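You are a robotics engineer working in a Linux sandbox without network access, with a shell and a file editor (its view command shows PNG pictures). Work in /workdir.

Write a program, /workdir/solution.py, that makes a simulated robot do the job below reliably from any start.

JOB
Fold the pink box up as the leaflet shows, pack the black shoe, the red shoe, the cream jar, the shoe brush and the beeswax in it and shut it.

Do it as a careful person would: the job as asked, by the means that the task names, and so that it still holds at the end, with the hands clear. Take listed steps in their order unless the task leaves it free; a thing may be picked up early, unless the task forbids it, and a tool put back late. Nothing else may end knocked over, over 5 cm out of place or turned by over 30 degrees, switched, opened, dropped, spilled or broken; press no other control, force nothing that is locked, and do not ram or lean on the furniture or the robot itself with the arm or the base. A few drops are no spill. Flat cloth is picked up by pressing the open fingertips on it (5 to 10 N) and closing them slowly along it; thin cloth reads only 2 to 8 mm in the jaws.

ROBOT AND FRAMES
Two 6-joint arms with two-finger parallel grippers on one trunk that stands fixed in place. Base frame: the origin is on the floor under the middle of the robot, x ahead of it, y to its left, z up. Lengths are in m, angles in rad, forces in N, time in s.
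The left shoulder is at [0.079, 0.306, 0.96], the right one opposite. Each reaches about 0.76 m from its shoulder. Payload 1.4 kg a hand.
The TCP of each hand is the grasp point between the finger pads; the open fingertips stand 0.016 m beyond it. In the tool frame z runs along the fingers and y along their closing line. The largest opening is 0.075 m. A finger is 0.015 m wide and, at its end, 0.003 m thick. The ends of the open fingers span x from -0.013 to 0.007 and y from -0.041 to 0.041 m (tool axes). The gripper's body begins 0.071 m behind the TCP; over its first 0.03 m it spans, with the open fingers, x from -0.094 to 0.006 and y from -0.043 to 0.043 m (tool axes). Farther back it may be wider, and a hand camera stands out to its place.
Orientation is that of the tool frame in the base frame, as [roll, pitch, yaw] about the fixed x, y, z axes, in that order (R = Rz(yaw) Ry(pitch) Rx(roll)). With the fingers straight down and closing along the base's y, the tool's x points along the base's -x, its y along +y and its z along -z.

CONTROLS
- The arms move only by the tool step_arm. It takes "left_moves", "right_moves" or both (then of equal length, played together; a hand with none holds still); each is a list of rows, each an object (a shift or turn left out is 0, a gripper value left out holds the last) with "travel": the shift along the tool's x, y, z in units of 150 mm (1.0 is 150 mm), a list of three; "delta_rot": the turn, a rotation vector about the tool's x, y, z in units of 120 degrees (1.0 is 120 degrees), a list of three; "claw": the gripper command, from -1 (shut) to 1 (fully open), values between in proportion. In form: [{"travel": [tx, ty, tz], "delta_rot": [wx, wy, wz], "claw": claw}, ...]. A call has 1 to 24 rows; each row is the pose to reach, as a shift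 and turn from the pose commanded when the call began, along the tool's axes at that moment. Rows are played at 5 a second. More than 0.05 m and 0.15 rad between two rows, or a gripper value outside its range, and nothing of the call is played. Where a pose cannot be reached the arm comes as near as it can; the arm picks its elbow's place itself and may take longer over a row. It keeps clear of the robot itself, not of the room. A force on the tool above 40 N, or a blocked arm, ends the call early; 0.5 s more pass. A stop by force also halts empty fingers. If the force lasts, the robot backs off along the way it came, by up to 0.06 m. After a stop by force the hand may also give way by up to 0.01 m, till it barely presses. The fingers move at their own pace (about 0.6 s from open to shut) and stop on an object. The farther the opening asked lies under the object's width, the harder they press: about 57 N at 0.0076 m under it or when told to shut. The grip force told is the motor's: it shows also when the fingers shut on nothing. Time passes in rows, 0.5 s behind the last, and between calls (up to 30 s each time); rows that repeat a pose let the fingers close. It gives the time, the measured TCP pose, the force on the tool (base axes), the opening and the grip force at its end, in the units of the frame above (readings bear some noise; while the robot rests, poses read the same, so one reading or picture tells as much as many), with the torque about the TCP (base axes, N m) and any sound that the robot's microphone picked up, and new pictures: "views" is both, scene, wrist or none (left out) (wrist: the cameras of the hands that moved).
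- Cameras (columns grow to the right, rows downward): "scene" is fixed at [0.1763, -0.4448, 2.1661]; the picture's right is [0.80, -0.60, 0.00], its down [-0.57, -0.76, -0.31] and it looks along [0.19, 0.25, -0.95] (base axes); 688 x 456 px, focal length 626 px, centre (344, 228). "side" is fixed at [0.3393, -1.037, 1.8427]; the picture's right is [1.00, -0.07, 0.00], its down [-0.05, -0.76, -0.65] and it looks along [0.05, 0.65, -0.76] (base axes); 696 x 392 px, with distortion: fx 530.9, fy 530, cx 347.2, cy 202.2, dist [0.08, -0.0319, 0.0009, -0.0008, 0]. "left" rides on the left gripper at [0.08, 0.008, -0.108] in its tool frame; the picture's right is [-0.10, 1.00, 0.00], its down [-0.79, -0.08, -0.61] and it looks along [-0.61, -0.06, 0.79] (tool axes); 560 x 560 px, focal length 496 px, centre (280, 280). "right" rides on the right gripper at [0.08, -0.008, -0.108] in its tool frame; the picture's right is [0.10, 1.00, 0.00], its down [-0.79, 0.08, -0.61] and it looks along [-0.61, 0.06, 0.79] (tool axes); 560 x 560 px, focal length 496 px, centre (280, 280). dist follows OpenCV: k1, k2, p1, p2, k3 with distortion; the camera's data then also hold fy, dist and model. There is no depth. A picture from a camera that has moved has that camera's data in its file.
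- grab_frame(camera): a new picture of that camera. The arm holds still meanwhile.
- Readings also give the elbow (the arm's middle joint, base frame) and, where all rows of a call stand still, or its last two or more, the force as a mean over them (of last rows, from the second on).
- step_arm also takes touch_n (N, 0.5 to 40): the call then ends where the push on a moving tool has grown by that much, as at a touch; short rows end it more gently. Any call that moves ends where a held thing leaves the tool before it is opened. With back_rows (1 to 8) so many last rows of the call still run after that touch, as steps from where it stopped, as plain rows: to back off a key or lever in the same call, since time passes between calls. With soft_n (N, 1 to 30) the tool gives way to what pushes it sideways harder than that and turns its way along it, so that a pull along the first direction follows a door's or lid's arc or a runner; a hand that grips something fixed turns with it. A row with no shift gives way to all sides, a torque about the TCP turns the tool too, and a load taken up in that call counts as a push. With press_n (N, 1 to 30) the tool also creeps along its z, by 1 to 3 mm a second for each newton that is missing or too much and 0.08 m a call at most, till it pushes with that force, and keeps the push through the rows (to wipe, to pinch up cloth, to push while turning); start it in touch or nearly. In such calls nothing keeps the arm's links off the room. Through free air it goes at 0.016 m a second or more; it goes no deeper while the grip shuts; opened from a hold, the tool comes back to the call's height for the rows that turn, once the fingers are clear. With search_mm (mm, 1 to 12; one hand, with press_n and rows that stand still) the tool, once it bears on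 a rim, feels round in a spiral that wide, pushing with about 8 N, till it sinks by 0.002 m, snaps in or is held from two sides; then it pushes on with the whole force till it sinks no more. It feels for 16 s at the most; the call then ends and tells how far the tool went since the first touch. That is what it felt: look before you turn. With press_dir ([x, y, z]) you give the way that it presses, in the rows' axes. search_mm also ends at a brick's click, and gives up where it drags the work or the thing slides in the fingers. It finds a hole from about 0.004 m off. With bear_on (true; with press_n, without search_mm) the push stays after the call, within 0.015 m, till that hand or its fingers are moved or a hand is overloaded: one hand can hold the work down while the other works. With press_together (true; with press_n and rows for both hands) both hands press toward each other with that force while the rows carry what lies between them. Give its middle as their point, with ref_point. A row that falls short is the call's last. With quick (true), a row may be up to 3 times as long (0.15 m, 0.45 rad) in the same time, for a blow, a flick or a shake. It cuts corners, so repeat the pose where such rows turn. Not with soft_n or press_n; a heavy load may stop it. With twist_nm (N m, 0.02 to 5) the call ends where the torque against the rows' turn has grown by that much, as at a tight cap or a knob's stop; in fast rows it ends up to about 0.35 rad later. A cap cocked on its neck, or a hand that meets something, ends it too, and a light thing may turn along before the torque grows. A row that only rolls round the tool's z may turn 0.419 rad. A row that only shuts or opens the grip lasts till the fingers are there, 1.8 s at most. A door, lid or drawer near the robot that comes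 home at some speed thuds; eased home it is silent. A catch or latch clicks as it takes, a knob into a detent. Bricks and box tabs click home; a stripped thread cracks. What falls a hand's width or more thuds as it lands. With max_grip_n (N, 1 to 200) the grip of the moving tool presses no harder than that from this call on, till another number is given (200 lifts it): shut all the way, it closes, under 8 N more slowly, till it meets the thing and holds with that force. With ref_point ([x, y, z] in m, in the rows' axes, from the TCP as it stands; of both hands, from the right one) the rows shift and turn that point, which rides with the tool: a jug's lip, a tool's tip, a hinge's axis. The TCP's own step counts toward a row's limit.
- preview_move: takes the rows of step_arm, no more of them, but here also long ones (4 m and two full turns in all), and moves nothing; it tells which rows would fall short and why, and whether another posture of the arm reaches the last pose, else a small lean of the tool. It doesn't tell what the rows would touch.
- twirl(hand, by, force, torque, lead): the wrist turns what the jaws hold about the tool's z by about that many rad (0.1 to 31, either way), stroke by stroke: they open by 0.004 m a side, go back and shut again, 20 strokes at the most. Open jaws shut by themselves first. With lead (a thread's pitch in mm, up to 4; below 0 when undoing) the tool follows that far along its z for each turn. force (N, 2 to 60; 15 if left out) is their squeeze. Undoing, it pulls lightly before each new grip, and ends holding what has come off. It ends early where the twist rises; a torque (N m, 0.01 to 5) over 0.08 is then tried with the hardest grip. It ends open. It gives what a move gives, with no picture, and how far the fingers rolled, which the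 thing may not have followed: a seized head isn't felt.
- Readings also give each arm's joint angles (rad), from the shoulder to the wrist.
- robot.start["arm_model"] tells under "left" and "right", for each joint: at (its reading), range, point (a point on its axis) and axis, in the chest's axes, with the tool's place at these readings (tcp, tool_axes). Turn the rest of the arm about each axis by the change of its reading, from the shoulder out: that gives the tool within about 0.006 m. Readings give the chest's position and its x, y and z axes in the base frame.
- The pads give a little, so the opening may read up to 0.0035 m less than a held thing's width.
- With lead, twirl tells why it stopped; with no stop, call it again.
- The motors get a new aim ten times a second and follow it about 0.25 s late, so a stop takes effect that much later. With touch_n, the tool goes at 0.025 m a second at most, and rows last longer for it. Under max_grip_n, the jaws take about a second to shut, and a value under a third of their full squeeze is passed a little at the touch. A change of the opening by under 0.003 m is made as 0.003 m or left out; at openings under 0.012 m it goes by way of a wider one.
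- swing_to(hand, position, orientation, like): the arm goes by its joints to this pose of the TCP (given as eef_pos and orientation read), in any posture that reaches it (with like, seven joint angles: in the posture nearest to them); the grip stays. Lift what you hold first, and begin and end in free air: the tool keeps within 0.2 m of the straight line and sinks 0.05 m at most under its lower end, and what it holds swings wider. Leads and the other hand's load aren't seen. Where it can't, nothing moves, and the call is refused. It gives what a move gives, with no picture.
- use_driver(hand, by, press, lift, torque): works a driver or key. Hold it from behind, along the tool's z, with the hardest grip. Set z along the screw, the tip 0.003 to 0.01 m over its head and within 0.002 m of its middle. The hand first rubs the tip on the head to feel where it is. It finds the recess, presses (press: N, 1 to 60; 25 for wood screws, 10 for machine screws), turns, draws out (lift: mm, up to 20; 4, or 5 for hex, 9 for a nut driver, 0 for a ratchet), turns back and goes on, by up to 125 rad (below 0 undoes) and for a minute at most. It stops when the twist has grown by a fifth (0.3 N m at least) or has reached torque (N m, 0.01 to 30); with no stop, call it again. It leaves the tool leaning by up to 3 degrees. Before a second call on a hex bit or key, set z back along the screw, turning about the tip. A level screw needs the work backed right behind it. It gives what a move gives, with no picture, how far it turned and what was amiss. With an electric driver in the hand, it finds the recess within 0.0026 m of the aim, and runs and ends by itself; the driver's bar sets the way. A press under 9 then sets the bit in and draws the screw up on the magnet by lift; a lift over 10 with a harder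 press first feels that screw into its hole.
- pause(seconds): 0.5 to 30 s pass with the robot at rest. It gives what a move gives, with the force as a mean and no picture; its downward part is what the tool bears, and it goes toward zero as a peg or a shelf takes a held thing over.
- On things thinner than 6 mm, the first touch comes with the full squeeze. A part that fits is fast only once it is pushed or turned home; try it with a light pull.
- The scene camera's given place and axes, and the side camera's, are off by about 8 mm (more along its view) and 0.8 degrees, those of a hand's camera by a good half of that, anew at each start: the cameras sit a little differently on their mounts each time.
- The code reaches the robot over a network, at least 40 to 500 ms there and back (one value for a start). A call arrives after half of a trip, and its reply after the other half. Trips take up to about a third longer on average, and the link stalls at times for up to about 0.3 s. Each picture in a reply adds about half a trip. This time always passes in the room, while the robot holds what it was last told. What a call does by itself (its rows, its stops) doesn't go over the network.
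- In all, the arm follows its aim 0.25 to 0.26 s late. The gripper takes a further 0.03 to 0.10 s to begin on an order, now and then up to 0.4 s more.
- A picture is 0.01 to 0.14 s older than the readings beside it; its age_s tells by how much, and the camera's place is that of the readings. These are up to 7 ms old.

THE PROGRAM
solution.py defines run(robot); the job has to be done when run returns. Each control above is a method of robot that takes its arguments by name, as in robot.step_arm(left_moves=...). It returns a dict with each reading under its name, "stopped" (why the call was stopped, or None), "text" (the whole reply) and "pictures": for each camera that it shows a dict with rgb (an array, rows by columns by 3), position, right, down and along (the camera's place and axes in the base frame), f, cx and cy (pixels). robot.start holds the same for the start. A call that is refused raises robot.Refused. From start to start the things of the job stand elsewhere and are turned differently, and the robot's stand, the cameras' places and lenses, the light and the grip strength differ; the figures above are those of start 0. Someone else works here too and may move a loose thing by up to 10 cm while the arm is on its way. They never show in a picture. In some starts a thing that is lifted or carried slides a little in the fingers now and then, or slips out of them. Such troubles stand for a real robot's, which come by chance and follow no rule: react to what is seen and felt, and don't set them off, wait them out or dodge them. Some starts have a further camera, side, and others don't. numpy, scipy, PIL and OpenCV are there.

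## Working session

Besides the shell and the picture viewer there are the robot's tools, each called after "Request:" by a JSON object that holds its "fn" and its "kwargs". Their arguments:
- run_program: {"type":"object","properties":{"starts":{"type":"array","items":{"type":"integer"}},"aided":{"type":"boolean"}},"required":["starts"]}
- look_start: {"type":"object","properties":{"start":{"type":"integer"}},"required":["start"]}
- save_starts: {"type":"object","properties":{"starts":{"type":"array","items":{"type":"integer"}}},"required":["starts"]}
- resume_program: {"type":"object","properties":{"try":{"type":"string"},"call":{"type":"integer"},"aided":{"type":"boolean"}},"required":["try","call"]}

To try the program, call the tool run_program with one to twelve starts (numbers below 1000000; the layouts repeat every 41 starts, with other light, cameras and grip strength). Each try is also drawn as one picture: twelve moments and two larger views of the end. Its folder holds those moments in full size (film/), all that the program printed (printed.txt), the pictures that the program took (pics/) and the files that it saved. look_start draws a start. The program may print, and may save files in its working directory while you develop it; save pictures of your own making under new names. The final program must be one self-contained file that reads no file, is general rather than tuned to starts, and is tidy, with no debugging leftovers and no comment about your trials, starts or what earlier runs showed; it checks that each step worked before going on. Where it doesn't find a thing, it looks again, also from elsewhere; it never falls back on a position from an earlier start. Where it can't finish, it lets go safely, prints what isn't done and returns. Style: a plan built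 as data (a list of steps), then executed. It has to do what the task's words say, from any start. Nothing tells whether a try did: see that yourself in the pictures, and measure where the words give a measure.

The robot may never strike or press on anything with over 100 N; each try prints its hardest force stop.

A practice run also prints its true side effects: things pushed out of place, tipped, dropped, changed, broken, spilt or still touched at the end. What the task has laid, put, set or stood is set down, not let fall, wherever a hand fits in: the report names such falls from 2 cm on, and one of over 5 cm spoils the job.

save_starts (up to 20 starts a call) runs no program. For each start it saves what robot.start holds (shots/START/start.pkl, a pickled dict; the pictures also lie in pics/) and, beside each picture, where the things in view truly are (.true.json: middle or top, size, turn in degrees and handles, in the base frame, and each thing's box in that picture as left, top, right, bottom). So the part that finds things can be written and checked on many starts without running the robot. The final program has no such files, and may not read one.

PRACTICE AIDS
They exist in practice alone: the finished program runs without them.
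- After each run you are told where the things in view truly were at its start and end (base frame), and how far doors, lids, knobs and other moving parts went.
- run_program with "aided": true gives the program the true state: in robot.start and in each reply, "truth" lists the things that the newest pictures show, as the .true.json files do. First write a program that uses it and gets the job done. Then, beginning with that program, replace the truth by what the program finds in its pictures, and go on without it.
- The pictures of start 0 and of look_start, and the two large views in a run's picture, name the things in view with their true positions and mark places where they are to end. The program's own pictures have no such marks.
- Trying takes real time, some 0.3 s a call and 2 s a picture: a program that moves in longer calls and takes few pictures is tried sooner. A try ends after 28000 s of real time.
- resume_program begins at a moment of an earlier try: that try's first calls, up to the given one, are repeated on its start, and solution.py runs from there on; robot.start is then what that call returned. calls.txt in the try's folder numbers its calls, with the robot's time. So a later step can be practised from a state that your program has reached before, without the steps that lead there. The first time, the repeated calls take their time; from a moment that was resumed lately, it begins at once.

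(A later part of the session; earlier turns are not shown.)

```bash
cd /workdir; for s in 83 104 116 120; do echo "## $s"; ./tk.sh 106 $s 30 | grep -v "'A', 23" | cut -c1-140; done
```

```text
## 83
  667 ('A', 22, '0.2 5.8') P [ 1.8  2.  -4.6]  B tip [-17.9 50.5] P [-3.1 0.2 0. ] BW90 LID69 FLAP109
  668 ('A', 18, '1.5 5.9') P [ 2.5  2.6 -5.5]  B tip [-17.8 43.4] P [-3.1 0. -0.1] BW90 LID72 FLAP110
  669 ('A', 14, '2.8 6.4') P [ 3.1  3.1 -6.9]  B tip [-16.5 36.7] P [-2.8 0.3 0.5] BW90 LID75 FLAP109
  670 ('A', 10, '6.1 7.4') P [ 4.   4.  -9.8]  B tip [-13.3 35.4] P [-2.6 0.3 0.6] BW91 LID76 FLAP104
  671 ('A', 10, '6.4 10.1') P [  4.    4.2 -12.2]  B tip [-13.3 35.3] P [-2.6 0.4 0.7] BW91 LID76 FLAP104
  672 ('A', 10, '6.4 13.0') P [  4.5   4.7 -14.6]  B tip [-13.1 35. ] P [-2.6 0.4 0.8] BW91 LID76 FLAP104
  673 ('A', 10, '6.7 15.9') P [  5.1   5.4 -17.1]  B tip [-13. 34.9] P [-2.6 0.4 0.8] BW91 LID76 FLAP104
  674 ('A', 10, '-0.8 18.9') P [  3.    3.6 -15.4]  B tip [-13.3 34.7] P [-2.6 0.5 0.8] BW90 LID83 FLAP105
  675 ('A', 6, '3.5 18.4') P [  4.5   5.  -17.4]  B tip [-13. 34.8] P [-2.4 0.4 0.9] BW90 LID83 FLAP105
  676 ('out', True) miss [-3.2  3.2 -7.2] P [  0.7   1.  -11. ] BW87 LID96 WR87 FLAP84
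  679 home miss [ 1.1  6.1 -3.9] P [  0.1  -0.3 -11.1] BW87 LID96 WR87 FLAP84
  682 eased miss [-0.3  0.6 -0.9] P [0.3 0.1 0.1] BW87 LID96 WR87 FLAP84
  lid covers 1.00
## 104
  661 ('A', 22, '-2.3 4.2') P [ 0.8  1.8 -2.3]  B tip [-17.2 54. ] P [-3.5 -0.2 -0.8] BW86 LID78 FLAP99
  662 ('A', 22, '-2.3 4.2') P [ 0.8  1.8 -2.3]  B tip [-17.3 54. ] P [-3.5 -0.2 -0.8] BW86 LID78 FLAP99
  663 ('A', 22, '-2.2 4.2') P [ 0.9  1.8 -2.3]  B tip [-17.3 53.9] P [-3.5 -0.2 -0.7] BW86 LID78 FLAP99
  664 ('A', 22, '-2.4 4.2') P [ 0.8  1.8 -2.2]  B tip [-17.3 53.9] P [-3.5 -0.2 -0.7] BW86 LID78 FLAP99
  665 ('A', 22, '-2.4 4.2') P [ 0.8  1.8 -2.2]  B tip [-17.3 53.9] P [-3.5 -0.2 -0.7] BW86 LID78 FLAP99
  666 ('A', 18, '-1.3 4.2') P [ 1.2  2.2 -3. ]  B tip [-17.6 46.4] P [-3.3 -0.1 -0.6] BW85 LID82 FLAP100
  667 ('A', 14, '0.0 4.1') P [ 1.5  2.5 -3.6]  B tip [-16.7 41. ] P [-3.2 -0.1 -0.5] BW86 LID84 FLAP100
  668 ('A', 10, '1.6 3.8') P [ 1.8  2.6 -4.1]  B tip [-14. 37.3] P [-2.7 0.1 0.3] BW87 LID85 FLAP96
  669 ('A', 6, '5.4 4.3') P [ 2.6  3.6 -6.6]  B tip [-13.9 37.2] P [-2.2 0.3 0.5] BW87 LID84 FLAP96
  670 ('A', 6, '5.0 6.8') P [ 2.3  3.2 -8.4]  B tip [-13.9 37.2] P [-2.2 0.3 0.5] BW87 LID84 FLAP97
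  671 ('A', 6, '3.9 9.0') P [ 1.9  2.9 -9.9]  B tip [-13.9 37.1] P [-2.2 0.3 0.5] BW87 LID86 FLAP96
  672 ('A', 6, '2.2 10.7') P [  1.8   3.1 -10.8]  B tip [-13.9 37.1] P [-2.2 0.3 0.5] BW86 LID89 FLAP94
  673 ('out', True) miss [-1.5  1.  -4.7] P [-0.2  0.6 -6.8] BW87 LID93 WL87 FLAP86
  677 home miss [-3.2  2.6 -3.3] P [ -0.2  -0.4 -11.6] BW87 LID96 WR87 FLAP84
  680 eased miss [-1.1 -1.  -1.3] P [0.  0.3 0.4] BW87 LID96 WL87 FLAP84
  lid covers 1.00
## 116
  632 ('A', 22, '-0.1 6.9') P [ 1.4 -1.6 -5.8]  B tip [-17.7 51.1] P [-3.2 0.1 0. ] BW90 LID69 FLAP109
  633 ('A', 18, '1.1 6.8') P [ 2.  -2.2 -6.6]  B tip [-18. 44.3] P [-3.1 0.1 0. ] BW90 LID72 FLAP110
  634 ('A', 14, '-0.4 7.2') P [ 1.3 -1.8 -5.9]  B tip [-17.2 35. ] P [-2.2 -0.5 1.3] BW90 LID76 FLAP110
  635 ('A', 10, '3.7 6.7') P [ 2.5 -3.2 -8.2]  B tip [-14.3 33.8] P [-2.1 -0.3 1.4] BW91 LID77 FLAP106
  636 ('A', 10, '4.2 8.4') P [ 2.4 -3.1 -9.9]  B tip [-14.2 34. ] P [-2.1 -0.3 1.3] BW91 LID77 FLAP106
  637 ('A', 10, '4.3 10.2') P [  2.3  -3.3 -11.5]  B tip [-14.2 33.9] P [-2.1 -0.3 1.3] BW91 LID77 FLAP106
  638 ('A', 10, '4.7 12.2') P [  2.7  -3.8 -13.3]  B tip [-14.1 33.9] P [-2.1 -0.3 1.3] BW91 LID77 FLAP106
  639 ('A', 10, '-1.9 14.3') P [  1.1  -1.8 -11.2]  B tip [-14.1 33.9] P [-2.1 -0.3 1.3] BW90 LID84 FLAP106
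  640 ('A', 6, '2.4 13.2') P [  2.5  -3.5 -13.2]  B tip [-13.8 33.7] P [-1.9 -0.3 1.5] BW90 LID84 FLAP106
  641 ('out', True) miss [-4.1 -2.8 -5.1] P [ 0.1 -0.4 -8.3] BW87 LID93 WL87 FLAP87
  644 home miss [-2.6 -3.7 -3.4] P [ -0.    0.7 -11.4] BW87 LID96 WL87 FLAP84
  647 eased miss [-1.9 -1.7 -1.9] P [0.1 0.1 0.6] BW87 LID96 WL87 FLAP84
  lid covers 1.00
## 120
  935 ('A', 22, '-2.9 4.2') P [ 1.2  1.5 -1.9]  B tip [-16.4 54.1] P [-3.3 -0.1 -0.8] BW85 LID79 FLAP94
  936 ('A', 22, '-2.9 4.2') P [ 1.2  1.5 -1.9]  B tip [-16.8 53.7] P [-3.2 0. -0.7] BW85 LID80 FLAP94
  937 ('A', 22, '-2.9 4.2') P [ 1.2  1.5 -1.9]  B tip [-16.9 53.6] P [-3.1 0.1 -0.7] BW85 LID80 FLAP94
  938 ('A', 22, '-2.9 4.2') P [ 1.2  1.4 -1.9]  B tip [-17. 53.6] P [-3.1 0.1 -0.7] BW85 LID80 FLAP94
  939 ('A', 22, '-2.9 4.2') P [ 1.2  1.4 -1.9]  B tip [-17. 53.6] P [-3.1 0.1 -0.7] BW85 LID80 FLAP94
  940 ('A', 18, '-1.4 4.2') P [ 1.7  1.9 -2.9]  B tip [-16.8 47.3] P [-3.3 0.1 -0.8] BW86 LID82 FLAP95
  941 ('A', 14, '-0.9 4.1') P [ 1.4  1.6 -2.8]  B tip [-16.5 40.4] P [-2.6 0.4 -0.3] BW86 LID84 FLAP93
  942 ('A', 10, '3.2 3.7') P [ 2.7  2.8 -5. ]  B tip [-15.6 40. ] P [-2.2 0.6 -0. ] BW86 LID85 FLAP92
  943 ('A', 6, '5.4 5.1') P [ 3.2  3.3 -7.5]  B tip [-15.3 40.1] P [-2. 0.7 0.1] BW86 LID86 FLAP92
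  944 ('A', 6, '3.4 7.5') P [ 2.1  2.4 -8.4]  B tip [-15.3 40.1] P [-2. 0.7 0.1] BW86 LID88 FLAP90
  945 ('out', True) miss [-2.4  1.8 -0.6] P [ 1.5  1.8 -7.3] BW86 LID89 WR88 FLAP89
  948 home miss [-0.4  2.  -3.3] P [ -0.1  -0.5 -11.4] BW87 LID96 WR87 FLAP84
  951 eased miss [-0.3 -0.9 -1. ] P [-0.   0.1  0.3] BW87 LID96 WR87 FLAP84
```

```bash
cd /workdir; cat src/h_pack.py
```

```text
# ---------------------------------------------------------------- handling the things

SLOTS = {"black shoe": (47, -24, 0), "red shoe": (47, 32, 0), "cream jar": (-82, -20, 0),
         "shoe brush": (-62, 40, 0), "beeswax": (-35, -20, 90)}
HOVER = 80.0


class Grasp(Way):
    """The jaws take a thing across, pitched along it. If they come skewed or tilted, they turn it their way as they shut."""

    def __init__(self, name, across, pitch, along, skew=0, tilt=0, play=15):
        long, wide, high = THINGS[name]
        self.frame, self.kind = np.eye(4), (across % 180 * (long > wide), pitch, along)
        self.width = long if abs(sin(across)) > 0.9 else wide
        self.gap = min(self.width / cos(skew) + 2 * play, OPEN)
        spot = shift(z=max(high / 2, 14, 12 + self.gap / 2 * abs(sin(tilt)))) @ rz(across) @ shift(along)
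        hand = DOWN @ ry(pitch) @ shift(z=10 - TIP)
        self.held, self.turn = spot @ hand, rz(skew) @ spot @ rx(tilt) @ hand
        self.cost = abs(pitch) / 10 + abs(skew) / 4 + abs(tilt) / 3 + abs(along) / 6 + (15 - play) / 4 + (self.width > wide)

    def at(self, height, gap):
        return Pose(self.frame @ shift(z=height) @ self.turn, gap)

    def outline(self):
        return [self.at(height, self.gap) for height in (HOVER, 35, 0)]


@functools.cache
def grasps(name, plain):
    """The ways to pick a thing up, plain or of all kinds, and the ways to set it down."""
    long, wide, _ = THINGS[name]
    turns = range(0, 360, 30 if long == wide else 90 if long < 60 else 180)
    choices = list(itertools.product(turns, range(-45, 46, 15), (0,) if plain or long < 60 else (0, -long // 5, long // 5)))
    skews = (0,) if long == wide else (0, -15, 15, -30, 30)
    manners = itertools.product(skews, (0,) if plain else (0, -12, 12, -24, 24), (15,) if plain else (15, 5))
    picks = [Grasp(name, *choice, *manner) for manner in manners for choice in choices]
    return Ways(picks, NOTHING), [Grasp(name, *choice, play=1) for choice in choices]


class Transfers:
    """The ways in which either hand can pick a thing up, to choose from for a goal."""

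    def __init__(self, cell, name, obstacles):
        for plain in (True, False):
            picks, places = grasps(name, plain)
            found = {arm: picks.open_to(arm, cell.things[name], obstacles, -3 if plain else 4) for arm in cell.arms.values()}
            self.hope = max((room - pick.cost for options in found.values() for pick, room, _ in options), default=-np.inf)
            if self.hope > 8:
                break
        self.allowance = np.clip(8 - self.hope, 0, 30)      # a thing that is hard to take is taken all the same
        self.hope, self.options, self.easy = self.hope + self.allowance, [], False
        for arm, options in found.items():
            best = {pick.kind: (room, pick.given(arm, cell.things[name])) for pick, room, _ in reversed(options)}
            if best:
                self.options.append((arm, best, Ways([place for place in places if place.kind in best], NOTHING)))
            self.easy |= plain and any(abs(pick.kind[1]) <= 15 and room > 7 for room, pick in best.values())

    def best(self, goal, obstacles, least, spare):
        """The best score above the least, and the pick and the place that have it."""
        best = least, []
        for arm, picks, places in self.options:
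            for place, room, _ in places.open_to(arm, goal, obstacles, spare):
                its_room, pick = picks[place.kind]
                score = min(min(room, its_room) - pick.cost + self.allowance, room)
                if score > best[0]:
                    best = score, [pick, place.given(arm, goal)]
        return best


def look_for(cell, view, name, expected):
    """A thing's pose near where it is expected, turned as little from that as can be. A grazing view tells nothing."""
    score, seen = see_thing(view, cell.world, name, [expected[:2, 3]], 26, expected[2, 3] - TABLE)
    print("  look", name, "%.2f" % score, None if seen is None else place_of(seen) - place_of(expected), "%.0f" % steepness(cell.world.camera(view)[:3, 3], expected[:3, 3]))  #D
    if score > LIKELY[name] and steepness(cell.world.camera(view)[:3, 3], expected[:3, 3]) > 38:
        return shift(*seen[:3, 3]) @ rz(place_of(expected)[2] + wrap(place_of(seen)[2] - place_of(expected)[2], min(LOOKS[name][3], 180)))


def aim_at(cell, view, name, pick):
    """Make sure that the thing still lies where the pick expects it, and let the pick follow it."""
    seen = look_for(cell, view, name, pick.frame)
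    if seen is None:
        del cell.things[name]
    else:
        cell.things[name] = seen
    expect(seen is not None and (apart(seen, pick.frame) < (20, 20)).all(), f"the {name} is not where it was")
    pick.frame = seen


def pick_up(cell, name, pick):
    arm = pick.arm
    park(cell, OTHER[arm.hand])
    aim_at(cell, peek(arm, apply(pick.frame, (0, 0, 15)), pick.at(HOVER, OPEN).tool), name, pick)
    travel(arm, pick.at(HOVER, pick.gap))
    arm.move(pick.at(45, pick.gap))
    if steepness(apply(arm.tool(), EYE), pick.frame[:3, 3]) > 45:
        aim_at(cell, cell.look(arm.hand), name, pick)
        arm.move(pick.at(40, pick.gap))
    arm.settle(1.5)
    arm.move(pick.at(0, pick.gap), step=12)
    show("astride", pick)
    expect(pick.miss()[2] < 6, f"the fingers came down on the {name}")
    arm.move(*[pick.at(0, 0.0)] * 7, max_grip_n=20)
    show("gripped", pick)
    expect(-10 < arm.gap() - pick.width < 9, f"the {name} is not between the jaws")
    arm.load = apply(inverse(pick.held), thing_points(name))
    arm.move(pick.at(15, 0.0), pick.at(50, 0.0), step=15, holding=True)


def set_down(cell, name, place):
    """Lower the thing to its place, allowing for how it has slid in the jaws. Tells whether it is seen to lie there."""
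    arm, goal = place.arm, place.frame
    travel(arm, place.at(50, 0.0))
    arm.settle(1.5)
    expect(arm.gap() > 10, f"the {name} slipped from the jaws")
    held = arm.tool() @ inverse(place.held)
    held = box_at(*place_of(held)) @ shift(z=held[2, 3] - TABLE)
    seen = look_for(cell, cell.look(arm.hand), name, held)
    if seen is not None:
        slid, turned = apply(inverse(arm.tool()), seen[:3, 3]) - apply(inverse(arm.tool()), held[:3, 3]), apart(seen, held)[1]
        if abs(slid[1]) < 5 and turned < 16 and max(length(slid), turned) > 3:
            place.frame = goal @ inverse(seen) @ held
    cell.things[name] = goal
    arm.move(place.at(40, 0.0), place.at(10, 0.0), place.at(-2, 0.0), step=10, holding=True)
    show("down", place)
    expect(place.miss()[2] < 7, f"the {name} did not come down to its place")
    gap = arm.gap() + 10
    arm.move(*[place.at(-1, gap)] * 3, max_grip_n=200)
    arm.load = None
    arm.move(place.at(35, gap), place.at(HOVER, gap), step=15)
    seen = look_for(cell, cell.look(arm.hand), name, goal)
    if seen is not None and (apart(seen, goal) < (20, 25)).all():
        cell.things[name] = seen
        return True
    return False


def slots(cell, name, box):
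    """A thing's places in the box: one, or two while it is empty. At the first the shoes lie to the left."""
    ends = [np.sign(pose[0, 3] * SLOTS[other][0]) for other, pose in cell.packed.items()][:1]
    x, y, yaw = SLOTS[name]
    return [box @ shift(x * end, y, CARD) @ rz(yaw) for end in ends or np.copysign(1, box[1, 0]) * np.array([1, -1])]


def take_stock(cell):
    """Count as packed what lies in the folded box, near enough to its place there."""
    box = cell.world.box()
    for name, pose in list(cell.things.items()) if cell.world.angle("inner wall") > 80 else ():
        if any((apart(pose, slot, min(LOOKS[name][3], 180)) < (22, 28)).all() for slot in slots(cell, name, box)):
            cell.packed[name] = shift(z=CARD) @ inverse(box) @ box_at(*place_of(cell.things.pop(name)))


def transfer(cell, name, pick, place):
    """Take a thing into the box or to another place on the table; if it will not go there, take it back."""
    pick_up(cell, name, pick)
    del cell.things[name]
    try:
        if set_down(cell, name, place):
            take_stock(cell)
    except (Stuck, cell.robot.Refused):
        cell.things.pop(name, None)
        if pick.arm.load is not None and pick.arm.gap() > 10:
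            set_down(cell, name, pick)
        raise
    cell.put_aside.add(name)


class Space:
    """The part of the table that the box and the hands are going to need."""

    def __init__(self, cell, boxes, poses=()):
        points = surface(cell.world.angles(), lowest=0)
        floor = np.r_[points[points[:, 2] < 50, :2], grid(range(-100, 101, 25), range(-50, 51, 25))]
        floor = apply(np.array([cell.world.box(), *boxes]), np.c_[floor, np.zeros(len(floor))])[..., :2]
        self.floor, self.poses = cKDTree(floor.reshape(-1, 2)), stack(poses) if poses else None

    def room(self, points):
        """How much room a thing, given as points, leaves."""
        room = self.floor.query(points[:, :2])[0].min() - 14
        return room if self.poses is None else min(room, hand_clearance(self.poses.tool, self.poses.gap, points).min() - 6)


def ways_aside(cell, name, space):
    """The pick and place that take a thing out of a space: far from the table's middle, but in easy reach."""
    obstacles = cell.obstacles(name)
    goals = box_at(*grid(np.arange(cell.near_edge + 34, 600, 25), np.arange(cell.left_edge - 34, -600, -25), range(0, 180, 30)).T)
    points = apply(goals, thing_points(name)[::3])
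    crowding = np.maximum(45 - cKDTree(obstacles).query(points, distance_upper_bound=50)[0].min(1), 0)
    reach = np.min([length(goals[:, :2, 3] - foot[:2, 3]) for foot in FOOT.values()], 0)
    costs = np.maximum(400 - length(goals[:, :2, 3] - (390, 0)), 0) / 15 + crowding / 4 + np.maximum(abs(reach - 340) - 120, 0) / 8
    usable = (cell.inside_table(points).min(1) > 8) & (crowding < 25) & (space.floor.query(points[..., :2], distance_upper_bound=30)[0].min(1) > 24)
    transfers, best = Transfers(cell, name, obstacles), (-np.inf, [])
    for i in sorted(np.flatnonzero(usable), key=costs.__getitem__):
        if min(transfers.hope, 14) - costs[i] <= best[0]:
            break
        if space.room(points[i]) > 10:
            score, ways = transfers.best(goals[i], obstacles, max(best[0] + costs[i], 0), -10)
            best = max(best, (min(score, 14) - costs[i] if ways else -np.inf, ways), key=lambda option: option[0])
    if best[1]: print("== aside", name, "%.0f" % best[0], best[1][0].arm.hand, place_of(cell.things[name]), place_of(best[1][1].frame))  #D
    return best[1]


def make_room(cell, space):
    """Put aside what lies in a space; tells whether anything did."""
    rooms = {name: space.room(apply(pose, thing_points(name))) for name, pose in cell.things.items()}
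    crowding = sorted((name for name in rooms if rooms[name] < 0), key=rooms.get, reverse=True)
    for name in crowding:
        ways = ways_aside(cell, name, space)
        expect(ways, f"there is no place to put the {name} aside")
        transfer(cell, name, *ways)
    return bool(crowding)
```

```bash
cd /workdir; cat src/e_start.py; cat src/d_things.py
```

```text
# ---------------------------------------------------------------- getting about, looking round and calibrating

EYE = np.array([80.0, 0, -108.0])               # a hand camera's place in the tool
GAZE = unit([-0.39, 0, 0.92])                   # the middle of the part of its picture that the fingers leave free


def upright(hand, point, lean=0.0, tilt=0.0, roll=0.0):
    """The tool's turn over a point: leaning out from the arm's foot, tilted sideways and rolled."""
    return rz(bearing(point[0] - 60, point[1] - 300 * SIDE[hand])) @ ry(-lean) @ rx(tilt) @ rz(roll) @ DOWN


def aimed(turn, target, distance):
    """The tool pose with the given turn whose camera looks at the target."""
    return shift(*(np.asarray(target) - apply(turn, EYE + GAZE * distance))) @ turn


def steepness(eye, target):
    return bearing(length((eye - target)[..., :2]), (eye - target)[..., 2])


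def raised(arm, tool, height):
    """A pose so much higher; where the arm needs that, drawn in or out or leaning out. It may still be out of reach."""
    centre = shift(*tool[:3, 3]) @ rz(bearing(*(tool - FOOT[arm.hand])[:2, 3]))
    draws, leans = grid((0, 12, 25, 45, 70, -25, -50), (0, 6, 12, 20, 30)).T
    tools = centre @ shift(-draws, 0, height) @ ry(-leans) @ inverse(centre) @ tool
    margins = arm.plan(Pose(tools))[2]
    return tools[np.where(margins > 1.5, abs(draws) + 2 * leans, 1000 - margins).argmin()] if height > 0 else tool


def travel(arm, pose):
    """Go to a pose, high enough for the hand and its load to pass over all that stands on the table."""
    obstacles, best, ends = arm.cell.obstacles(), (-np.inf, None), np.array([arm.goal.tool, pose.tool])
    for level in TABLE + np.array([0, 100, 140, 180, 220, 260, 300]):
        lifted = np.array([raised(arm, end, level - end[2, 3]) for end in ends])
        if level > TABLE and (arm.plan(Pose(lifted))[2] < np.minimum(arm.plan(Pose(ends))[2], 1)).any():
            continue
        q = solve(arm.hand, np.array([ends[0], *lifted, ends[1]]))
        way = forward(arm.hand, np.concatenate([np.linspace(q[i], q[i + 1], count)[1:] for i, count in enumerate((4, 24, 4))]))
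        room = hand_clearance(way, np.full(len(way), OPEN), obstacles)
        if arm.load is not None:
            room = np.minimum(room, cKDTree(obstacles).query(apply(way, arm.load))[0].min(1))
        room = room[np.min(length(way[:, None, :3, 3] - ends[:, :3, 3]), 1) > 15].min(initial=ENOUGH)
        best = max(best, (room, lifted, way), key=lambda option: option[0])
        if room >= ENOUGH:
            break
    if arm.load is not None:
        return arm.move(*map(Pose, best[2]), step=30, turn=7, holding=True)
    up, over = best[1]
    if up[2, 3] > ends[0, 2, 3]:
        arm.move(Pose(up), step=40)
    arm.swing(Pose(over, pose.gap))
    if over[2, 3] > ends[1, 2, 3]:
        arm.move(pose, step=35)


def park(cell, *hands, back=0):
    """Take hands out of the way and out of the scene camera's view."""
    for hand in hands or HANDS:
        arm, place = cell.arms[hand], (200 - 140 * back, (560 + 40 * back) * SIDE[hand], 990)
        if length(arm.goal.tool[:3, 3] - place) > 30 or arm.goal.gap < OPEN - 3:
            travel(arm, Pose(shift(*place) @ upright(hand, place), OPEN))


def back_off(arm):
    """Set down what the hand holds, let go, and draw the fingers out of whatever they are in."""
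    if arm.goal.force.any() or length(arm.push()) > 2:
        arm.move(Pose(arm.tool()), step=15)
    arm.astray = 0.0
    if arm.load is not None and arm.gap() > 8:
        drop = apply(arm.goal.tool, arm.load)[:, 2].min() - TABLE
        for _ in range(int(drop / 8) + 1):
            arm.move(Pose(shift(z=-8) @ arm.goal.tool, 0.0))
            if arm.push()[2] < -3:
                break
    arm.load, gap = None, min(arm.gap() + 14, OPEN)
    if arm.goal.tool[2, 3] < TABLE + 200:
        arm.move(*[Pose(arm.goal.tool, gap)] * 3, max_grip_n=200)
        with contextlib.suppress(Stuck):
            arm.move(Pose(arm.goal.tool @ shift(z=-30)), step=10)
        while arm.goal.tool[2, 3] < TABLE + 200:
            arm.move(Pose(raised(arm, arm.goal.tool, 40)), step=15)


def withdraw(cell):
    """Free both hands and park them, as far as that can be done."""
    steps = [functools.partial(back_off, arm) for arm in cell.arms.values()]
    for step in steps + [functools.partial(park, cell, hand) for hand in HANDS * 2]:
        with contextlib.suppress(Stuck, cell.robot.Refused):
            step()


def find_box(world, view):
    """Bring the box's place up to date from a picture of the whole table, also if it has been moved."""
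    best = 0.0, None
    for reach, turn, grain in ((0, 0, 0), (40, 16, 6), (140, 56, 10), (260, 180, 16)):
        state = world.state
        for _ in range(2 if reach and world.loose_creases() else 1):
            if reach:
                state = world.search_box(view, 16, 6, world.search_box(view, reach, turn, state, grain), grain=4)
            trial = copy.deepcopy(world)
            trial.set_box(world.box(state), *((20, 8) if reach else (4, 1.5)))
            trial.search_angles(view)
            state = trial.state
        best = max(best, (trial.see_box(view), trial), key=lambda fit: fit[0])
        if best[0] > (0.8 if reach < 40 else 0.6):
            world.state, world.covariance = best[1].state, best[1].covariance
            return
    raise Stuck("the box cannot be made out")


def peek(arm, target, like=None, distance=260):
    """A picture of a spot, taken as steeply as can be and from a pose that is like another one."""
    choices = grid((-10, 5, 20, 35), [0], range(-120, 121, 20))
    poses = stack([Pose(aimed(upright(arm.hand, target, *choice), target, distance), OPEN) for choice in choices])
    room = sweep(arm, poses, arm.cell.obstacles(), spare=-10)[0] * (steepness(apply(poses.tool, EYE), target) > 42)
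    expect(room.max() > 5, f"the {arm.hand} hand cannot get a view")
    costs = length(solve(arm.hand, poses.tool) - solve(arm.hand, arm.goal.tool if like is None else like)) + choices[:, 0] / 25
    travel(arm, poses[np.where(room > 5, costs, np.inf).argmin()])
    return arm.cell.look(arm.hand)


def find_thing(cell, view, name):
    """Look for a thing where it was, and then all over the table."""
    tiles = grid(np.arange(cell.near_edge + 90, 800, 180), np.arange(cell.left_edge - 90, -720, -180))
    last = [([cell.things[name][:2, 3]], 20)] if name in cell.things else []
    for centres, reach in last + [(tiles, 94)]:
        score, pose = see_thing(view, cell.world, name, centres, reach)
        if score > SURE[name] and cell.inside_table(pose[:2, 3]) > -5:
            cell.things[name] = pose
            return True
    return False


def look_round(cell, names):
    """Search the table with the hands' cameras, for things that the camera over it does not show."""
    spots = grid(cell.near_edge + np.array([90, 290]), np.arange(cell.left_edge - 90, -640, -200))
    for spot in sorted(spots, key=lambda spot: spot[1]):
        arm = cell.arms[HANDS[int(spot[1] < 0)]]
        if all(name in cell.things for name in names):
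            break
        with contextlib.suppress(Stuck, cell.robot.Refused):
            park(cell, OTHER[arm.hand])
            view = peek(arm, (*spot, TABLE), distance=370)
            for name in names:
                if name not in cell.things:
                    find_thing(cell, view, name)
    park(cell)


def survey(cell, surroundings=False):
    """With the hands parked, see where the box and the loose things are, and if wanted all else."""
    world = cell.world
    park(cell)
    view = cell.look("scene")
    find_box(world, view)
    if surroundings:
        cell.near_edge, cell.left_edge = see_table(view, world)
    missing = [name for name in THINGS if name not in cell.packed and not find_thing(cell, view, name)]
    if surroundings:
        leaflet, match = see_leaflet(view, world)
        expect(match > 0.6, "the leaflet cannot be made out")
        cell.fixtures = apply(leaflet, LEAFLET)
        cell.fixtures = np.r_[cell.fixtures, see_bystanders(view, world, cell.obstacles())]
    unknown = [name for name in missing if name not in cell.things]
    if unknown:
        park(cell, back=1)
        view = cell.look("scene")
        unknown = [name for name in unknown if not find_thing(cell, view, name)]
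    if unknown and all(arm.calibrated for arm in cell.arms.values()):
        look_round(cell, unknown)
    take_stock(cell)
    print("  survey", world.state[:3], believed(world), "|", truebox(), hinges(), "missing", missing, thing_errors(cell))  #D


def calibration_views(cell, hand, count):
    """Poses as unlike each other as can be from which the hand's camera sees the blank's rim."""
    arm, box, random = cell.arms[hand], cell.world.box(), np.random.default_rng(len(cell.setbacks))
    corners = apply(box, [(x, y, 0) for x in (-135, 135) for y in (-125, 110, 230)])
    poses = stack([Pose(aimed(upright(hand, target, *random.uniform((-10, -35, -100), (35, 35, 100))), target,
                              random.uniform(250, 330)), OPEN) for target in random.choice(corners, 1500)])
    x, y, z = poses.point().T
    poses = poses[(x > 250) & (x < 500) & (y * SIDE[hand] > -130) & (np.minimum(z, apply(poses.tool, EYE)[:, 2]) > TABLE + 100)]
    poses = poses[sweep(arm, poses, cell.fixtures, spare=-30)[0] > 15]
    joints = arm.plan(poses)[0] * (2, 2, 2, 1.5, 1.5, 0.7)
    chosen = [np.linalg.norm(joints - joints.mean(0), axis=1).argmin()]
    while len(chosen) < count:
        chosen.append(np.linalg.norm(joints[:, None] - joints[chosen], axis=2).min(1).argmax())
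    return [poses[i] for i in chosen]


def calibrate(cell, hand, wanted=7):
    """Learn where an arm's fingers truly are from pictures of them and of the flat blank, which must lie still."""
    arm, world = cell.arms[hand], cell.world
    before, fingers, matched = copy.deepcopy(world), False, 0
    for pose in calibration_views(cell, hand, 2 * wanted):
        try:
            travel(arm, pose)
        except cell.robot.Refused:
            continue
        view = cell.look(hand)
        fingers = fingers or world.see_fingers(view)
        if matched < 2:
            matched += world.see_box(view, world.search_box(view, 48, 8), (30, 20)) > 0.6
        else:
            matched += world.see_box(view) > 0.6
        if fingers and matched >= wanted:
            break
    park(cell, hand)
    after, view = copy.deepcopy(before), cell.look("scene")
    find_box(after, view)
    if not fingers or matched < wanted or (apart(after.box(), before.box()) > (3, 1)).any():
        cell.world = after
        raise Stuck(f"the {hand} arm's calibration did not come out")
    world.see_box(view)
    arm.calibrated = True


# ---------------------------------------------------------------- seeing the table and what stands on it

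def _prism(outline, *heights):
    return [(x, y, z) for x, y in outline for z in heights]


def _oblong(half_length, half_width):
    return [(half_length, half_width), (-half_length, half_width), (-half_length, -half_width), (half_length, -half_width)]


def _circle(radius):
    return [(radius * cos(angle), radius * sin(angle)) for angle in range(0, 360, 15)]


def _symmetric(half):
    return half + [(x, -y) for x, y in half]


# A colour is ranges of redness, yellowness and brightness, against the table's.
SHOE = (_prism([(-54, 6), (-44, 13), (20, 19), (42, 12), (56, -3), (44, -18), (24, -22), (-44, -12), (-54, -6)], 3, 12)
        + _prism(_symmetric([(-57, 3), (-45, 13), (5, 14), (32, 4)]), 27))
INSOLE = (((0.01, 0.14), (-0.09, 0.06), (0.55, 9)),
          [_prism(_symmetric([(-54, 7), (-44, 14), (-14, 15)]), 27), _prism(_symmetric([(-8, 15), (3, 12), (14, 7)]), 27)])
LABEL = (((-0.06, 0.09), (-0.1, 0.1), (0.5, 9)), [_prism(_circle(17), 30)])

# Each thing's telling colour, the part that has it, the patches on top that have another, and its symmetry in degrees.
LOOKS = {"black shoe": (((-1, 0.1), (-1, 1), (-1, 0.56)), SHOE, INSOLE, 360),
         "red shoe": (((0.26, 1), (-0.2, 0.15), (0.1, 9)), SHOE, INSOLE, 360),
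         "cream jar": (((-0.1, 0.25), (0.065, 1), (0.15, 9)), _prism(_circle(22), 22, 30), LABEL, 1),
         "shoe brush": (((0.04, 0.2), (0.08, 0.28), (0.4, 9)), _prism(_oblong(42, 13), 12, 25), (None, []), 180),
         "beeswax": (((0, 0.22), (0.27, 1), (0.15, 9)), _prism(_oblong(25, 15), 0, 22), (None, []), 180)}
SURE = {"black shoe": 0.42, "red shoe": 0.4, "cream jar": 0.36, "shoe brush": 0.6, "beeswax": 0.6}     # matches good enough
LIKELY = {name: 0.7 * match for name, match in SURE.items()}                                        # where a thing is expected

# The leaflet leans back; three of its drawings tell its place (up its face, and to the left).
LEAFLET_FACE = ry(-58)
LEAFLET_DRAWINGS = np.array([[(44, 200), (81, 149), (67, 109), (20, 159)], [(43, 80), (86, 21), (69, -26), (13, 33)],
                             [(78, -106), (78, -145), (12, -145), (12, -106)]])
LEAFLET = np.r_[apply(LEAFLET_FACE, grid(np.linspace(0, 297, 16), np.linspace(-212, 212, 22), [0])),
                grid(range(20, 161, 20), (-212, 212), [0])]


def from_above(view, world, image, xs, ys, height=0.0):
    """An image resampled on a level plane over the table, its rows along x."""
    points = np.stack(np.meshgrid(xs, ys, [TABLE + height], indexing="ij"), -1)[:, :, 0]
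    pixels = view.pixels(apply(inverse(world.camera(view)), points)).astype(np.float32)
    return cv2.remap(image, pixels[..., 0], pixels[..., 1], cv2.INTER_LINEAR)


def match_thing(view, world, name, centre, reach, yaws, grain, floor):
    """The best match (0 to 1) of a thing's look round a place, and the thing's pose there."""
    colour, body, (patch_colour, patches), _ = LOOKS[name]
    half, height = int((THINGS[name][0] / 2 + 28) / grain), floor + THINGS[name][2] - 3
    steps = np.arange(-half - reach // grain, half + reach // grain + 1) * grain
    in_view, coloured, pale = (from_above(view, world, image, centre[0] + steps, centre[1] + steps, height)
                               for image in (view.unhidden, view.votes(colour), view.votes(patch_colour or colour)))
    eye = world.camera(view)[:3, 3] - (*centre, TABLE)

    def drawn(points, yaw):
        rays = apply(shift(z=floor) @ rz(yaw), points) - eye
        spots = (eye + rays * (height - eye[2]) / rays[:, 2:])[:, 1::-1] / grain + half
        hull = cv2.convexHull(np.round(16 * spots).astype(np.int32))
        return cv2.fillConvexPoly(np.zeros((2 * half + 1,) * 2, np.uint8), hull, 1, shift=4)

    def share(votes, part):
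        """The share of a part that has the votes, of as much of it as is in view; under half of it is too little."""
        part = (part / part.sum()).astype(np.float32)
        seen = 1 if in_view.all() else np.maximum(cv2.matchTemplate(in_view, part, cv2.TM_CCORR), 0.5)
        return cv2.matchTemplate(votes, part, cv2.TM_CCORR) / seen / 2 + 0.5

    best = (0.0, None)
    for yaw in yaws if (coloured > 0).sum() * grain ** 2 > 100 else ():
        inside, patch = drawn(body, yaw), sum(drawn(patch, yaw) for patch in patches)
        around = (cv2.distanceTransform(1 - inside, cv2.DIST_L2, 3) < 9 / grain) > inside
        scores = share(coloured, inside > patch) * share(-coloured, around) ** 2 * (share(pale, patch) if patches else 1)
        row, column = np.unravel_index(scores.argmax(), scores.shape)
        if scores[row, column] > best[0]:
            best = scores[row, column], shift(centre[0] + steps[half + row], centre[1] + steps[half + column], TABLE + floor) @ rz(yaw)
    return best


def see_thing(view, world, name, centres, reach, floor=0.0):
    """The best match of a thing within reach of some places, and its pose."""
    rough = [match_thing(view, world, name, centre, reach, range(0, LOOKS[name][3], 15), 2.0, floor) for centre in centres]
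    score, pose = max(rough, key=lambda match: match[0])
    if pose is None:
        return score, pose
    x, y, yaw = place_of(pose)
    return match_thing(view, world, name, (x, y), 10, yaw + np.arange(-12, 13, 2), 1.0, floor)


def see_table(view, world):
    """The x of the table's near edge and the y of its left one."""
    xs, ys = np.arange(130, 620, 2.0), np.arange(-500, 560, 2.0)
    redness, yellowness, brightness = np.moveaxis(from_above(view, world, view.tints, xs, ys), 2, 0)
    plain = np.where((abs(redness) < 0.08) & (yellowness < 0.06) & (brightness > 0.05), np.log(brightness + 0.01) + 3 * yellowness, np.nan)
    rises = np.nan_to_num((plain[5:] - plain[:-5])[:, ys < 280]).clip(-0.15, 0.15).sum(1) * (xs[2:-3] < world.box()[0, 3])
    near = xs[2:-3][(rises > 0.5 * rises.max()) & (rises == maximum_filter1d(rises, 9))].max() + 1
    falls = np.nan_to_num((plain[:, :-5] - plain[:, 5:])[xs > near + 10]).clip(-0.15, 0.15).sum(0)
    return near, ys[2:-3][np.argmax(abs(falls) * (ys[2:-3] > 240))] + 1


def see_leaflet(view, world):
    """The leaflet's pose and how well it matches."""
    middles = LEAFLET_DRAWINGS.mean(1, keepdims=True)
    rims = np.concatenate([LEAFLET_DRAWINGS, (LEAFLET_DRAWINGS + np.roll(LEAFLET_DRAWINGS, 1, 1)) / 2], 1) - middles
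    probes = np.concatenate([(middles + rims * scale).reshape(-1, 2) for scale in (0.3, 0.75, 1.25, 1.5)])
    probes, signs = apply(LEAFLET_FACE, np.c_[probes, np.zeros(len(probes))]), np.repeat([1, -1], len(probes) / 2)
    pink, best = np.clip((view.tints[..., 0] - 0.07) / 0.08, 0, 1), np.array([690.0, 0, 0])
    for reach, step in (((200, 320, 36), (8, 10, 4)), ((12, 14, 4), (2, 2, 0.5))):
        places = best + grid(*[np.arange(-most, most + 0.1, each) for most, each in zip(reach, step)])
        scores = sample(pink, view.pixels(apply(inverse(world.camera(view)) @ box_at(*places.T), probes))) @ signs
        best = places[scores.argmax()]
    return box_at(*best), 2 * scores.max() / len(signs)


def see_bystanders(view, world, known):
    """Points on all that is brightly coloured and not near the known points."""
    xs, ys = np.arange(150, 860, 8.0), np.arange(-760, 560, 8.0)
    redness, yellowness, brightness = np.moveaxis(from_above(view, world, view.tints, xs, ys, 28), 2, 0)
    coloured = ((redness > 0.29) | (yellowness > 0.2) | (redness < -0.15)) & (brightness > 0.3)
    spots = grid(xs, ys)[cv2.morphologyEx(coloured.astype(np.uint8), cv2.MORPH_OPEN, np.ones((3, 3))).ravel() > 0]
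    spots = spots[cKDTree(known[:, :2]).query(spots)[0] > 16]
    return np.array([(x, y, TABLE + z) for x, y in spots for z in (2, 28, 55)]).reshape(-1, 3)
```

```bash
cd /workdir; cat src/dev.py 2>/dev/null || cat dev.py; cat vdev.py
```

```text
import pickle, base64, sys, time
np.set_printoptions(precision=1, suppress=True, linewidth=200)
SHORT = {'pink box '+k: v for k, v in {'left side':'SL','right side':'SR','left front ear':'FL','right front ear':'FR','left back ear':'BL','right back ear':'BR','front wall':'FW','wall top':'WT','inner wall':'IW','back wall':'BW','lid':'LID','left lid wing':'WL','right lid wing':'WR','lid flap':'FLAP'}.items()}
class DEV: truth = {}; seen = []; calls = 0; cell = None; resume = None; stage = 0; until = 99; log = None; views = True; t0 = time.process_time()
_print = print
def print(*a, **k):
    """Everything goes to log.txt; only the outline is printed."""
    if DEV.log is None: DEV.log = open('log.txt', 'w')
    _print(*a, file=DEV.log, flush=True)
    if not str(a[0]).startswith(('  ', ' ', '==', 'CHECK')): _print(*a)
def _take(r):
    if r.get('truth'): DEV.seen = [t['name'] for t in r['truth']]
    for t in r.get('truth') or []: DEV.truth[t['name']] = t
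_call = Cell.call
def _devcall(s, name, **a):
    DEV.calls += 1; DEV.cell = s
    try: r = _call(s, name, **a)
    except s.robot.Refused as e: print('  REFUSED', DEV.calls, name, str(e)[:200]); raise
    _take(r)
    for l in r['text'].split('\n'):
        if name != 'preview_move' and not l.startswith(('left_', 'right_', 'time', 'chest', 'taken', 'stops so far', 'left joints allow', 'right joints allow')) and l.strip(): print('  !!', DEV.calls, l[:200])
    return r
Cell.call = _devcall
_look = Cell.look
def _devlook(s, camera):
    v = _look(s, camera); w = s.world
    if DEV.views: pickle.dump(dict(camera=camera, focal=v.focal, centre=v.centre, mount=v.mount, joints=getattr(v, 'joints', None), gap=getattr(v, 'gap', None), state=w.state, cov=w.covariance.astype(np.float64), truth=dict(DEV.truth), seen=DEV.seen, call=DEV.calls, things=dict(s.things), packed=dict(s.packed), png=cv2.imencode('.png', v.raw)[1]), open('view_%04d.pkl' % DEV.calls, 'wb'))
    return v
Cell.look = _devlook
_vinit = View.__init__
def _devview(s, camera, picture, arm=None): _vinit(s, camera, picture, arm); s.raw = picture['rgb']
View.__init__ = _devview
_see_box = World.see_box
def _devsee(s, view, *a):
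    r = _see_box(s, view, *a); print('    see', DEV.calls, view.camera, '%.2f' % r); return r
World.see_box = _devsee
def now(name):
    k = 'pink box '+name.replace(' wing', ' lid wing'); return DEV.truth[k]['now'] if k in DEV.seen else np.nan
def hinges(): return ' '.join('%s%.0f' % (v, DEV.truth[k]['now']) for k, v in SHORT.items() if k in DEV.seen and abs(DEV.truth[k]['now']) > 1.5)
def believed(w): return ' '.join('%s%.0f' % (v, w.angle(k[9:].replace('lid wing', 'wing'))) for k, v in SHORT.items() if abs(w.angle(k[9:].replace('lid wing', 'wing'))) > 1.5)
def truebox():
    b = DEV.truth.get('pink box'); return '%.0f %.0f z%.0f yaw%.0f t%s' % (*np.array(b['centre'])*1000, b['yaw'], b['tilt']) if b else ''
def thing_errors(cell):
    poses = {**cell.things, **{n: cell.world.box() @ p for n, p in cell.packed.items()}}
    return ' '.join('%s%s' % (n[:3], np.round(p[:2, 3] - np.array(DEV.truth[n]['centre'][:2]) * 1000).astype(int)) for n, p in poses.items() if n in DEV.seen)
def checkpoint(cell, name):
    d = dict(world=cell.world.__dict__, arms={h: {k: (v.__dict__ if k == 'goal' else v) for k, v in a.__dict__.items() if k not in ('cell', 'sent')} for h, a in cell.arms.items()}, calls=DEV.calls, time=cell.readings['time'], stage=DEV.stage, truth=DEV.truth, extra={k: v for k, v in cell.__dict__.items() if k not in ('robot', 'readings', 'world', 'arms')})
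    pickle.dump(d, open('ck_%s.pkl' % name, 'wb')); print('CHECKPOINT', name, 'call', DEV.calls, 't%.0f' % cell.readings['time'], 'cpu%.0f' % (time.process_time() - DEV.t0))
def begin(robot):
    _take(robot.start); cell = Cell(robot); DEV.cell = cell
    if DEV.resume:
        d = min((pickle.loads(base64.b64decode(r)) for r in DEV.resume), key=lambda d: abs(d.get('time', 0) - robot.start['time']) * ('time' in d) + sum(1000 * abs(np.array(t['centre']) - d['truth'][t['name']]['centre']).sum() for t in robot.start.get('truth') or [] if 'centre' in t and t['name'] in d['truth'])); cell.world.__dict__.update(d['world']); DEV.calls = d['calls']; DEV.stage = d.get('stage', 0); DEV.truth = {**d['truth'], **DEV.truth}; cell.__dict__.update(d['extra'])
        for h, a in d['arms'].items():
            g = Pose(None); g.__dict__.update(a['goal']); cell.arms[h].__dict__.update(a, goal=g)
    return cell
def skip(cell, index, title):
    if index < DEV.stage or index > DEV.until: return True
    DEV.stage = index; print('== STAGE', index, title)
_easiest = easiest_first
def _deveasiest(cell, steps):
    checkpoint(cell, '%04d' % DEV.calls); return _easiest(cell, steps)
PLAN = [(t, _deveasiest if a is _easiest else a, s) for t, a, s in PLAN]
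def note(step, score, ways):
    def par(way): return type(way).__name__ + ' ' + way.arm.hand[0] + str({k: round(float(v)) for k, v in way.__dict__.items() if k in ('sense', 'pitch', 'along', 'ahead', 'skew')}).replace("'", '').replace(': ', '') + ('%s c%.0f' % (way.kind, way.cost) if hasattr(way, 'kind') else '')
    print('== DO', step.name, 'score %.0f' % score, 'at', DEV.cell.world.state[:3], *map(par, ways))
def show(tag, f):
    if hasattr(f, 'place'): print(' ', DEV.calls, tag, 'tip', f.place(), 'P', f.arm.push() @ f.frame[:3,:3], 'g%.1f/%.0f' % (f.arm.gap(), f.arm.reading('grasp_force')), hinges())
    else: print(' ', DEV.calls, tag, 'miss', (f.arm.tool()-f.arm.goal.tool)[:3,3], 'P', f.arm.push(), 'g%.1f/%.0f' % (f.arm.gap(), f.arm.reading('grasp_force')), hinges())
import pickle,glob,json,sys,os
os.environ['OMP_NUM_THREADS']='1'
exec('\n'.join(l for f in sorted(glob.glob('/workdir/src/*.py')) for l in open(f).read().split('\n') if not l.endswith('#D')))
np.set_printoptions(precision=1,suppress=True,linewidth=200)
def start_view(n):
    s=pickle.load(open(f'shots/{n}/start.pkl','rb')); v=View('scene',s['pictures']['scene']); v.raw=s['pictures']['scene']['rgb']
    T={t['name']:t for t in json.load(open(f'shots/{n}/pics/000_scene.true.json'))['things']}
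    return s,v,T
def saved_view(f):
    d=pickle.load(open(f,'rb')); rgb=d['rgb'] if 'rgb' in d else cv2.imdecode(d['png'],1)
    v=View(d['camera'],dict(f=d['focal'],cx=d['centre'][0],cy=d['centre'][1],right=(1,0,0),down=(0,1,0),along=(0,0,1),position=(0,0,0),rgb=rgb))
    v.mount,v.joints,v.gap,v.raw=d['mount'],d['joints'],d['gap'],rgb
    W=World(); W.state,W.covariance=d['state'].copy(),d['cov'].copy()
    return v,W,d
def V(run,start,call): return saved_view(f'runs/{run:03d}_start{start}/view_{call:04d}.pkl')
def mont(I,cols,name='v/a.png',size=None):
    I=[np.clip(i,0,255).astype(np.uint8) for i in I]; I=[i if i.ndim==3 else np.dstack([i]*3) for i in I]
    size=size or I[0].shape[1::-1]; I=[cv2.resize(i,size,interpolation=cv2.INTER_AREA) if i.shape[1::-1]!=size else i for i in I]; I+=[I[0]*0]*(-len(I)%cols)
    cv2.imwrite(name,np.vstack([np.hstack(I[k:k+cols]) for k in range(0,len(I),cols)])[...,::-1])
def overlay(v,W,k=1):
    im=cv2.resize(v.raw,None,fx=k,fy=k,interpolation=cv2.INTER_CUBIC); tc=inverse(W.camera(v))
    for n,p in W.panels().items():
        pts=apply(tc@p,[(x,y,1.5) for x,y in PANELS[n][3]])
        if (pts[:,2]>20).all(): cv2.polylines(im,[np.round(((v.pixels(pts)+.5)*k-.5)*16).astype(np.int32)],True,(0,255,0),1,cv2.LINE_AA,4)
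    return im
def crop(v,W,centre,half,k=3,im=None):
    c=v.pixels(apply(inverse(W.camera(v)),np.array(centre,float)))
    return cv2.resize(cv2.getRectSubPix(v.raw if im is None else im,(2*half,2*half),tuple(map(float,c))),None,fx=k,fy=k,interpolation=cv2.INTER_CUBIC)
def cal_view(n,Ws=[None]):
    if Ws[0] is None: Ws[0]=pickle.load(open('v/worlds.pkl','rb'))
    s,v,T=start_view(n); W=World(); W.state,W.covariance=Ws[0][n][0].copy(),Ws[0][n][1].copy(); return s,v,T,W
def true_pose(t,name):
    x,y,z=np.array(t['centre'])*1000; return shift(x,y,z-THINGS[name][2]/2)@rz(t['yaw']+(90 if 'shoe' in name[-4:] else 0))
```

```bash
cd /workdir; python3 - <<'E'
from ed import *
sub('j_shut.py', "    DESCENT = ((18, -16, 43, 3.9), (14, -15, 38, 3.7), (10, -14, 38, 3.2), (6, -13, 38, 3.0))", "    DESCENT = ((18, -16, 43, 3.9), (14, -15, 38, 3.7), (10, -14, 38, 3.2))")
sub('j_shut.py', """    inside = all(horn.holds_flap() and lead_lid(cell, sweep, horn, *stage, within=3.5) for stage in horn.DESCENT)
""", """    inside = all(horn.holds_flap() and lead_lid(cell, sweep, horn, *stage, within=3.5) for stage in horn.DESCENT[:-1])
    if inside:      # the lid goes on down only as far as the finger lets it
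        lead_lid(cell, sweep, horn, *horn.DESCENT[-1])
""")
sub('j_shut.py', """                if press_home(sweep):
                    return sweep.arm.move(Pose(shift(z=50) @ sweep.arm.goal.tool), step=8)
        sweep.arm.astray = horn.arm.astray = 0.0
        sweep.arm.move(sweep.on_lid(25, 45, -1.5, 3), step=4)
    raise Stuck("the lid's flap would not go in")
""", """                if press_home(sweep):
                    break
        sweep.arm.astray = horn.arm.astray = 0.0
        sweep.arm.move(sweep.on_lid(25, 45, -1.5, 3), step=4)
        if sweep.feel_lid()[0] < 18:
            break
    sweep.arm.move(Pose(shift(z=50) @ sweep.arm.goal.tool), step=8)
""")
E
grep -n "look black\|survey\|Setback\|== DO\|aside" runs/106_start109/log.txt | sed -E 's/ (FL|FR|BL|BR|FW|WT|IW|SL|SR|WL|WR|FLAP)-?[0-9]+//g' | awk -F: '$1>322 && $1<372' | cut -c1-190; ls runs/106_start109/ | grep view | tr '\n' ' ' | cut -c1-1500
```

```text
329:  survey [428.7 -18.3  15.7] BW28 LID9 | 423 -11 z741 yaw16 t0 missing [] bla[ 9 -4] red[ 9 -2] sho[ 3 -6] cre[ 7 -6] bee[ 6 -8]
331:== aside black shoe 8 left [556. 249.  39.] [458. 365.   0.]
332:== aside red shoe 11 left [397. 250.   4.] [508. 365.   0.]
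333:== DO black shoe score 12 at [428.7 -18.3  15.7] Grasp l{}(0, 0, 22) c12 Grasp l{}(0, 0, 22) c7
334:  look black shoe 0.65 [-24.  -1.   4.] 65
335:Setback: the black shoe is not where it was
337:  survey [428.5 -18.   15.7] BW27 LID10 | 423 -11 z741 yaw16 t0 missing [] bla[ 9 -4] red[ 9 -2] sho[ 3 -6] cre[ 7 -5] bee[ 6 -8]
339:== aside black shoe 8 left [556. 249.  38.] [458. 365.   0.]
340:== aside red shoe 11 left [397. 250.   4.] [508. 365.   0.]
341:== DO black shoe score 12 at [428.5 -18.   15.7] Grasp l{}(0, 0, 22) c12 Grasp l{}(0, 0, 22) c7
342:  look black shoe 0.66 [-23.   0.   3.] 65
343:Setback: the black shoe is not where it was
345:  survey [428.3 -17.8  15.6] BW27 LID10 | 423 -11 z741 yaw16 t0 missing [] bla[ 9 -4] red[ 9 -2] sho[ 3 -6] cre[ 7 -5] bee[ 6 -8]
347:== aside black shoe 8 left [556. 249.  38.] [458. 365.   0.]
348:== aside red shoe 11 left [397. 250.   4.] [508. 365.   0.]
356:  survey [462.4  -5.3  14.8] BW26 LID12 | 453 3 z741 yaw15 t0 missing ['black shoe'] bla[ 9 -4] red[ 9 -2] sho[ 3 -6] cre[ 9 -7] bee[10 -9]
357:== aside black shoe 7 left [556. 249.  38.] [333. 365.   0.]
358:== aside red shoe 11 left [397. 250.   4.] [508. 365.   0.]
359:== DO black shoe score 12 at [462.4  -5.3  14.8] Grasp l{}(0, 15, 0) c13 Grasp l{}(0, 15, 0) c5
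360:  look black shoe 0.35 [-24.   2.  -6.] 65
361:Setback: the black shoe is not where it was
363:  survey [462.2  -4.9  14.8] BW25 LID13 | 453 3 z741 yaw15 t0 missing ['black shoe'] bla[-15  -2] red[ 9 -2] sho[ 3 -6] cre[ 9 -6] bee[ 9 -8]
365:== aside black shoe 11 left [532. 251.  32.] [483. 365.   0.]
366:== aside red shoe 11 left [397. 250.   4.] [508. 365.   0.]
367:== DO black shoe score 12 at [462.2  -4.9  14.8] Grasp l{}(0, 0, 0) c8 Grasp l{}(0, 0, 0) c4
368:  look black shoe 0.15 [ 23.   8. -13.] 66
369:Setback: the black shoe is not where it was
371:  survey [461.6  -4.7  14.8] BW25 LID13 | 453 3 z741 yaw15 t0 missing ['black shoe'] red[ 9 -2] sho[ 3 -6] bla[ 7 -2] cre[ 8 -6] bee[ 9 -8]
view_0003.pkl view_0005.pkl view_0007.pkl view_0009.pkl view_0011.pkl view_0013.pkl view_0015.pkl view_0017.pkl view_0019.pkl view_0021.pkl view_0022.pkl view_0023.pkl view_0025.pkl view_0027.pkl view_0029.pkl view_0031.pkl view_0034.pkl view_0036.pkl view_0038.pkl view_0040.pkl view_0041.pkl view_0046.pkl view_0056.pkl view_0061.pkl view_0070.pkl view_0073.pkl view_0077.pkl view_0109.pkl view_0112.pkl view_0117.pkl view_0143.pkl view_0145.pkl view_0148.pkl view_0158.pkl view_0162.pkl view_0165.pkl view_0170.pkl view_0179.pkl view_0181.pkl view_0195.pkl view_0197.pkl view_0215.pkl view_0218.pkl view_0221.pkl view_0232.pkl view_0236.pkl view_0239.pkl view_0249.pkl view_0251.pkl view_0259.pkl view_0262.pkl view_0265.pkl view_0276.pkl view_0280.pkl view_0283.pkl view_0293.pkl view_0295.pkl view_0302.pkl view_0305.pkl view_0308.pkl view_0359.pkl view_0363.pkl view_0370.pkl view_0385.pkl view_0387.pkl view_0394.pkl view_0398.pkl view_0401.pkl view_0402.pkl view_0403.pkl view_0414.pkl view_0416.pkl view_0424.pkl view_0428.pkl view_0433.pkl view_0445.pkl view_0447.pkl view_0457.pkl view_0461.pkl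 view_0466.pkl view_0478.pkl view_0480.pkl view_0484.pkl view_0495.pkl view_0499.pkl view_0502.pkl view_0504.pkl view_0507.pkl view_0516.pkl view_0520.pkl view_0523.pkl view_0525.pkl view_0530.pkl view_0532.pkl view_0537.pkl view_0539.pkl view_0548.pkl view_0550.pkl view_0555.pkl view_0557.pkl view_0562.pkl view_0565.pkl view_0568.pkl view_0570.pkl view_0572.pkl view_0574.pkl view_0576.pkl vi
```

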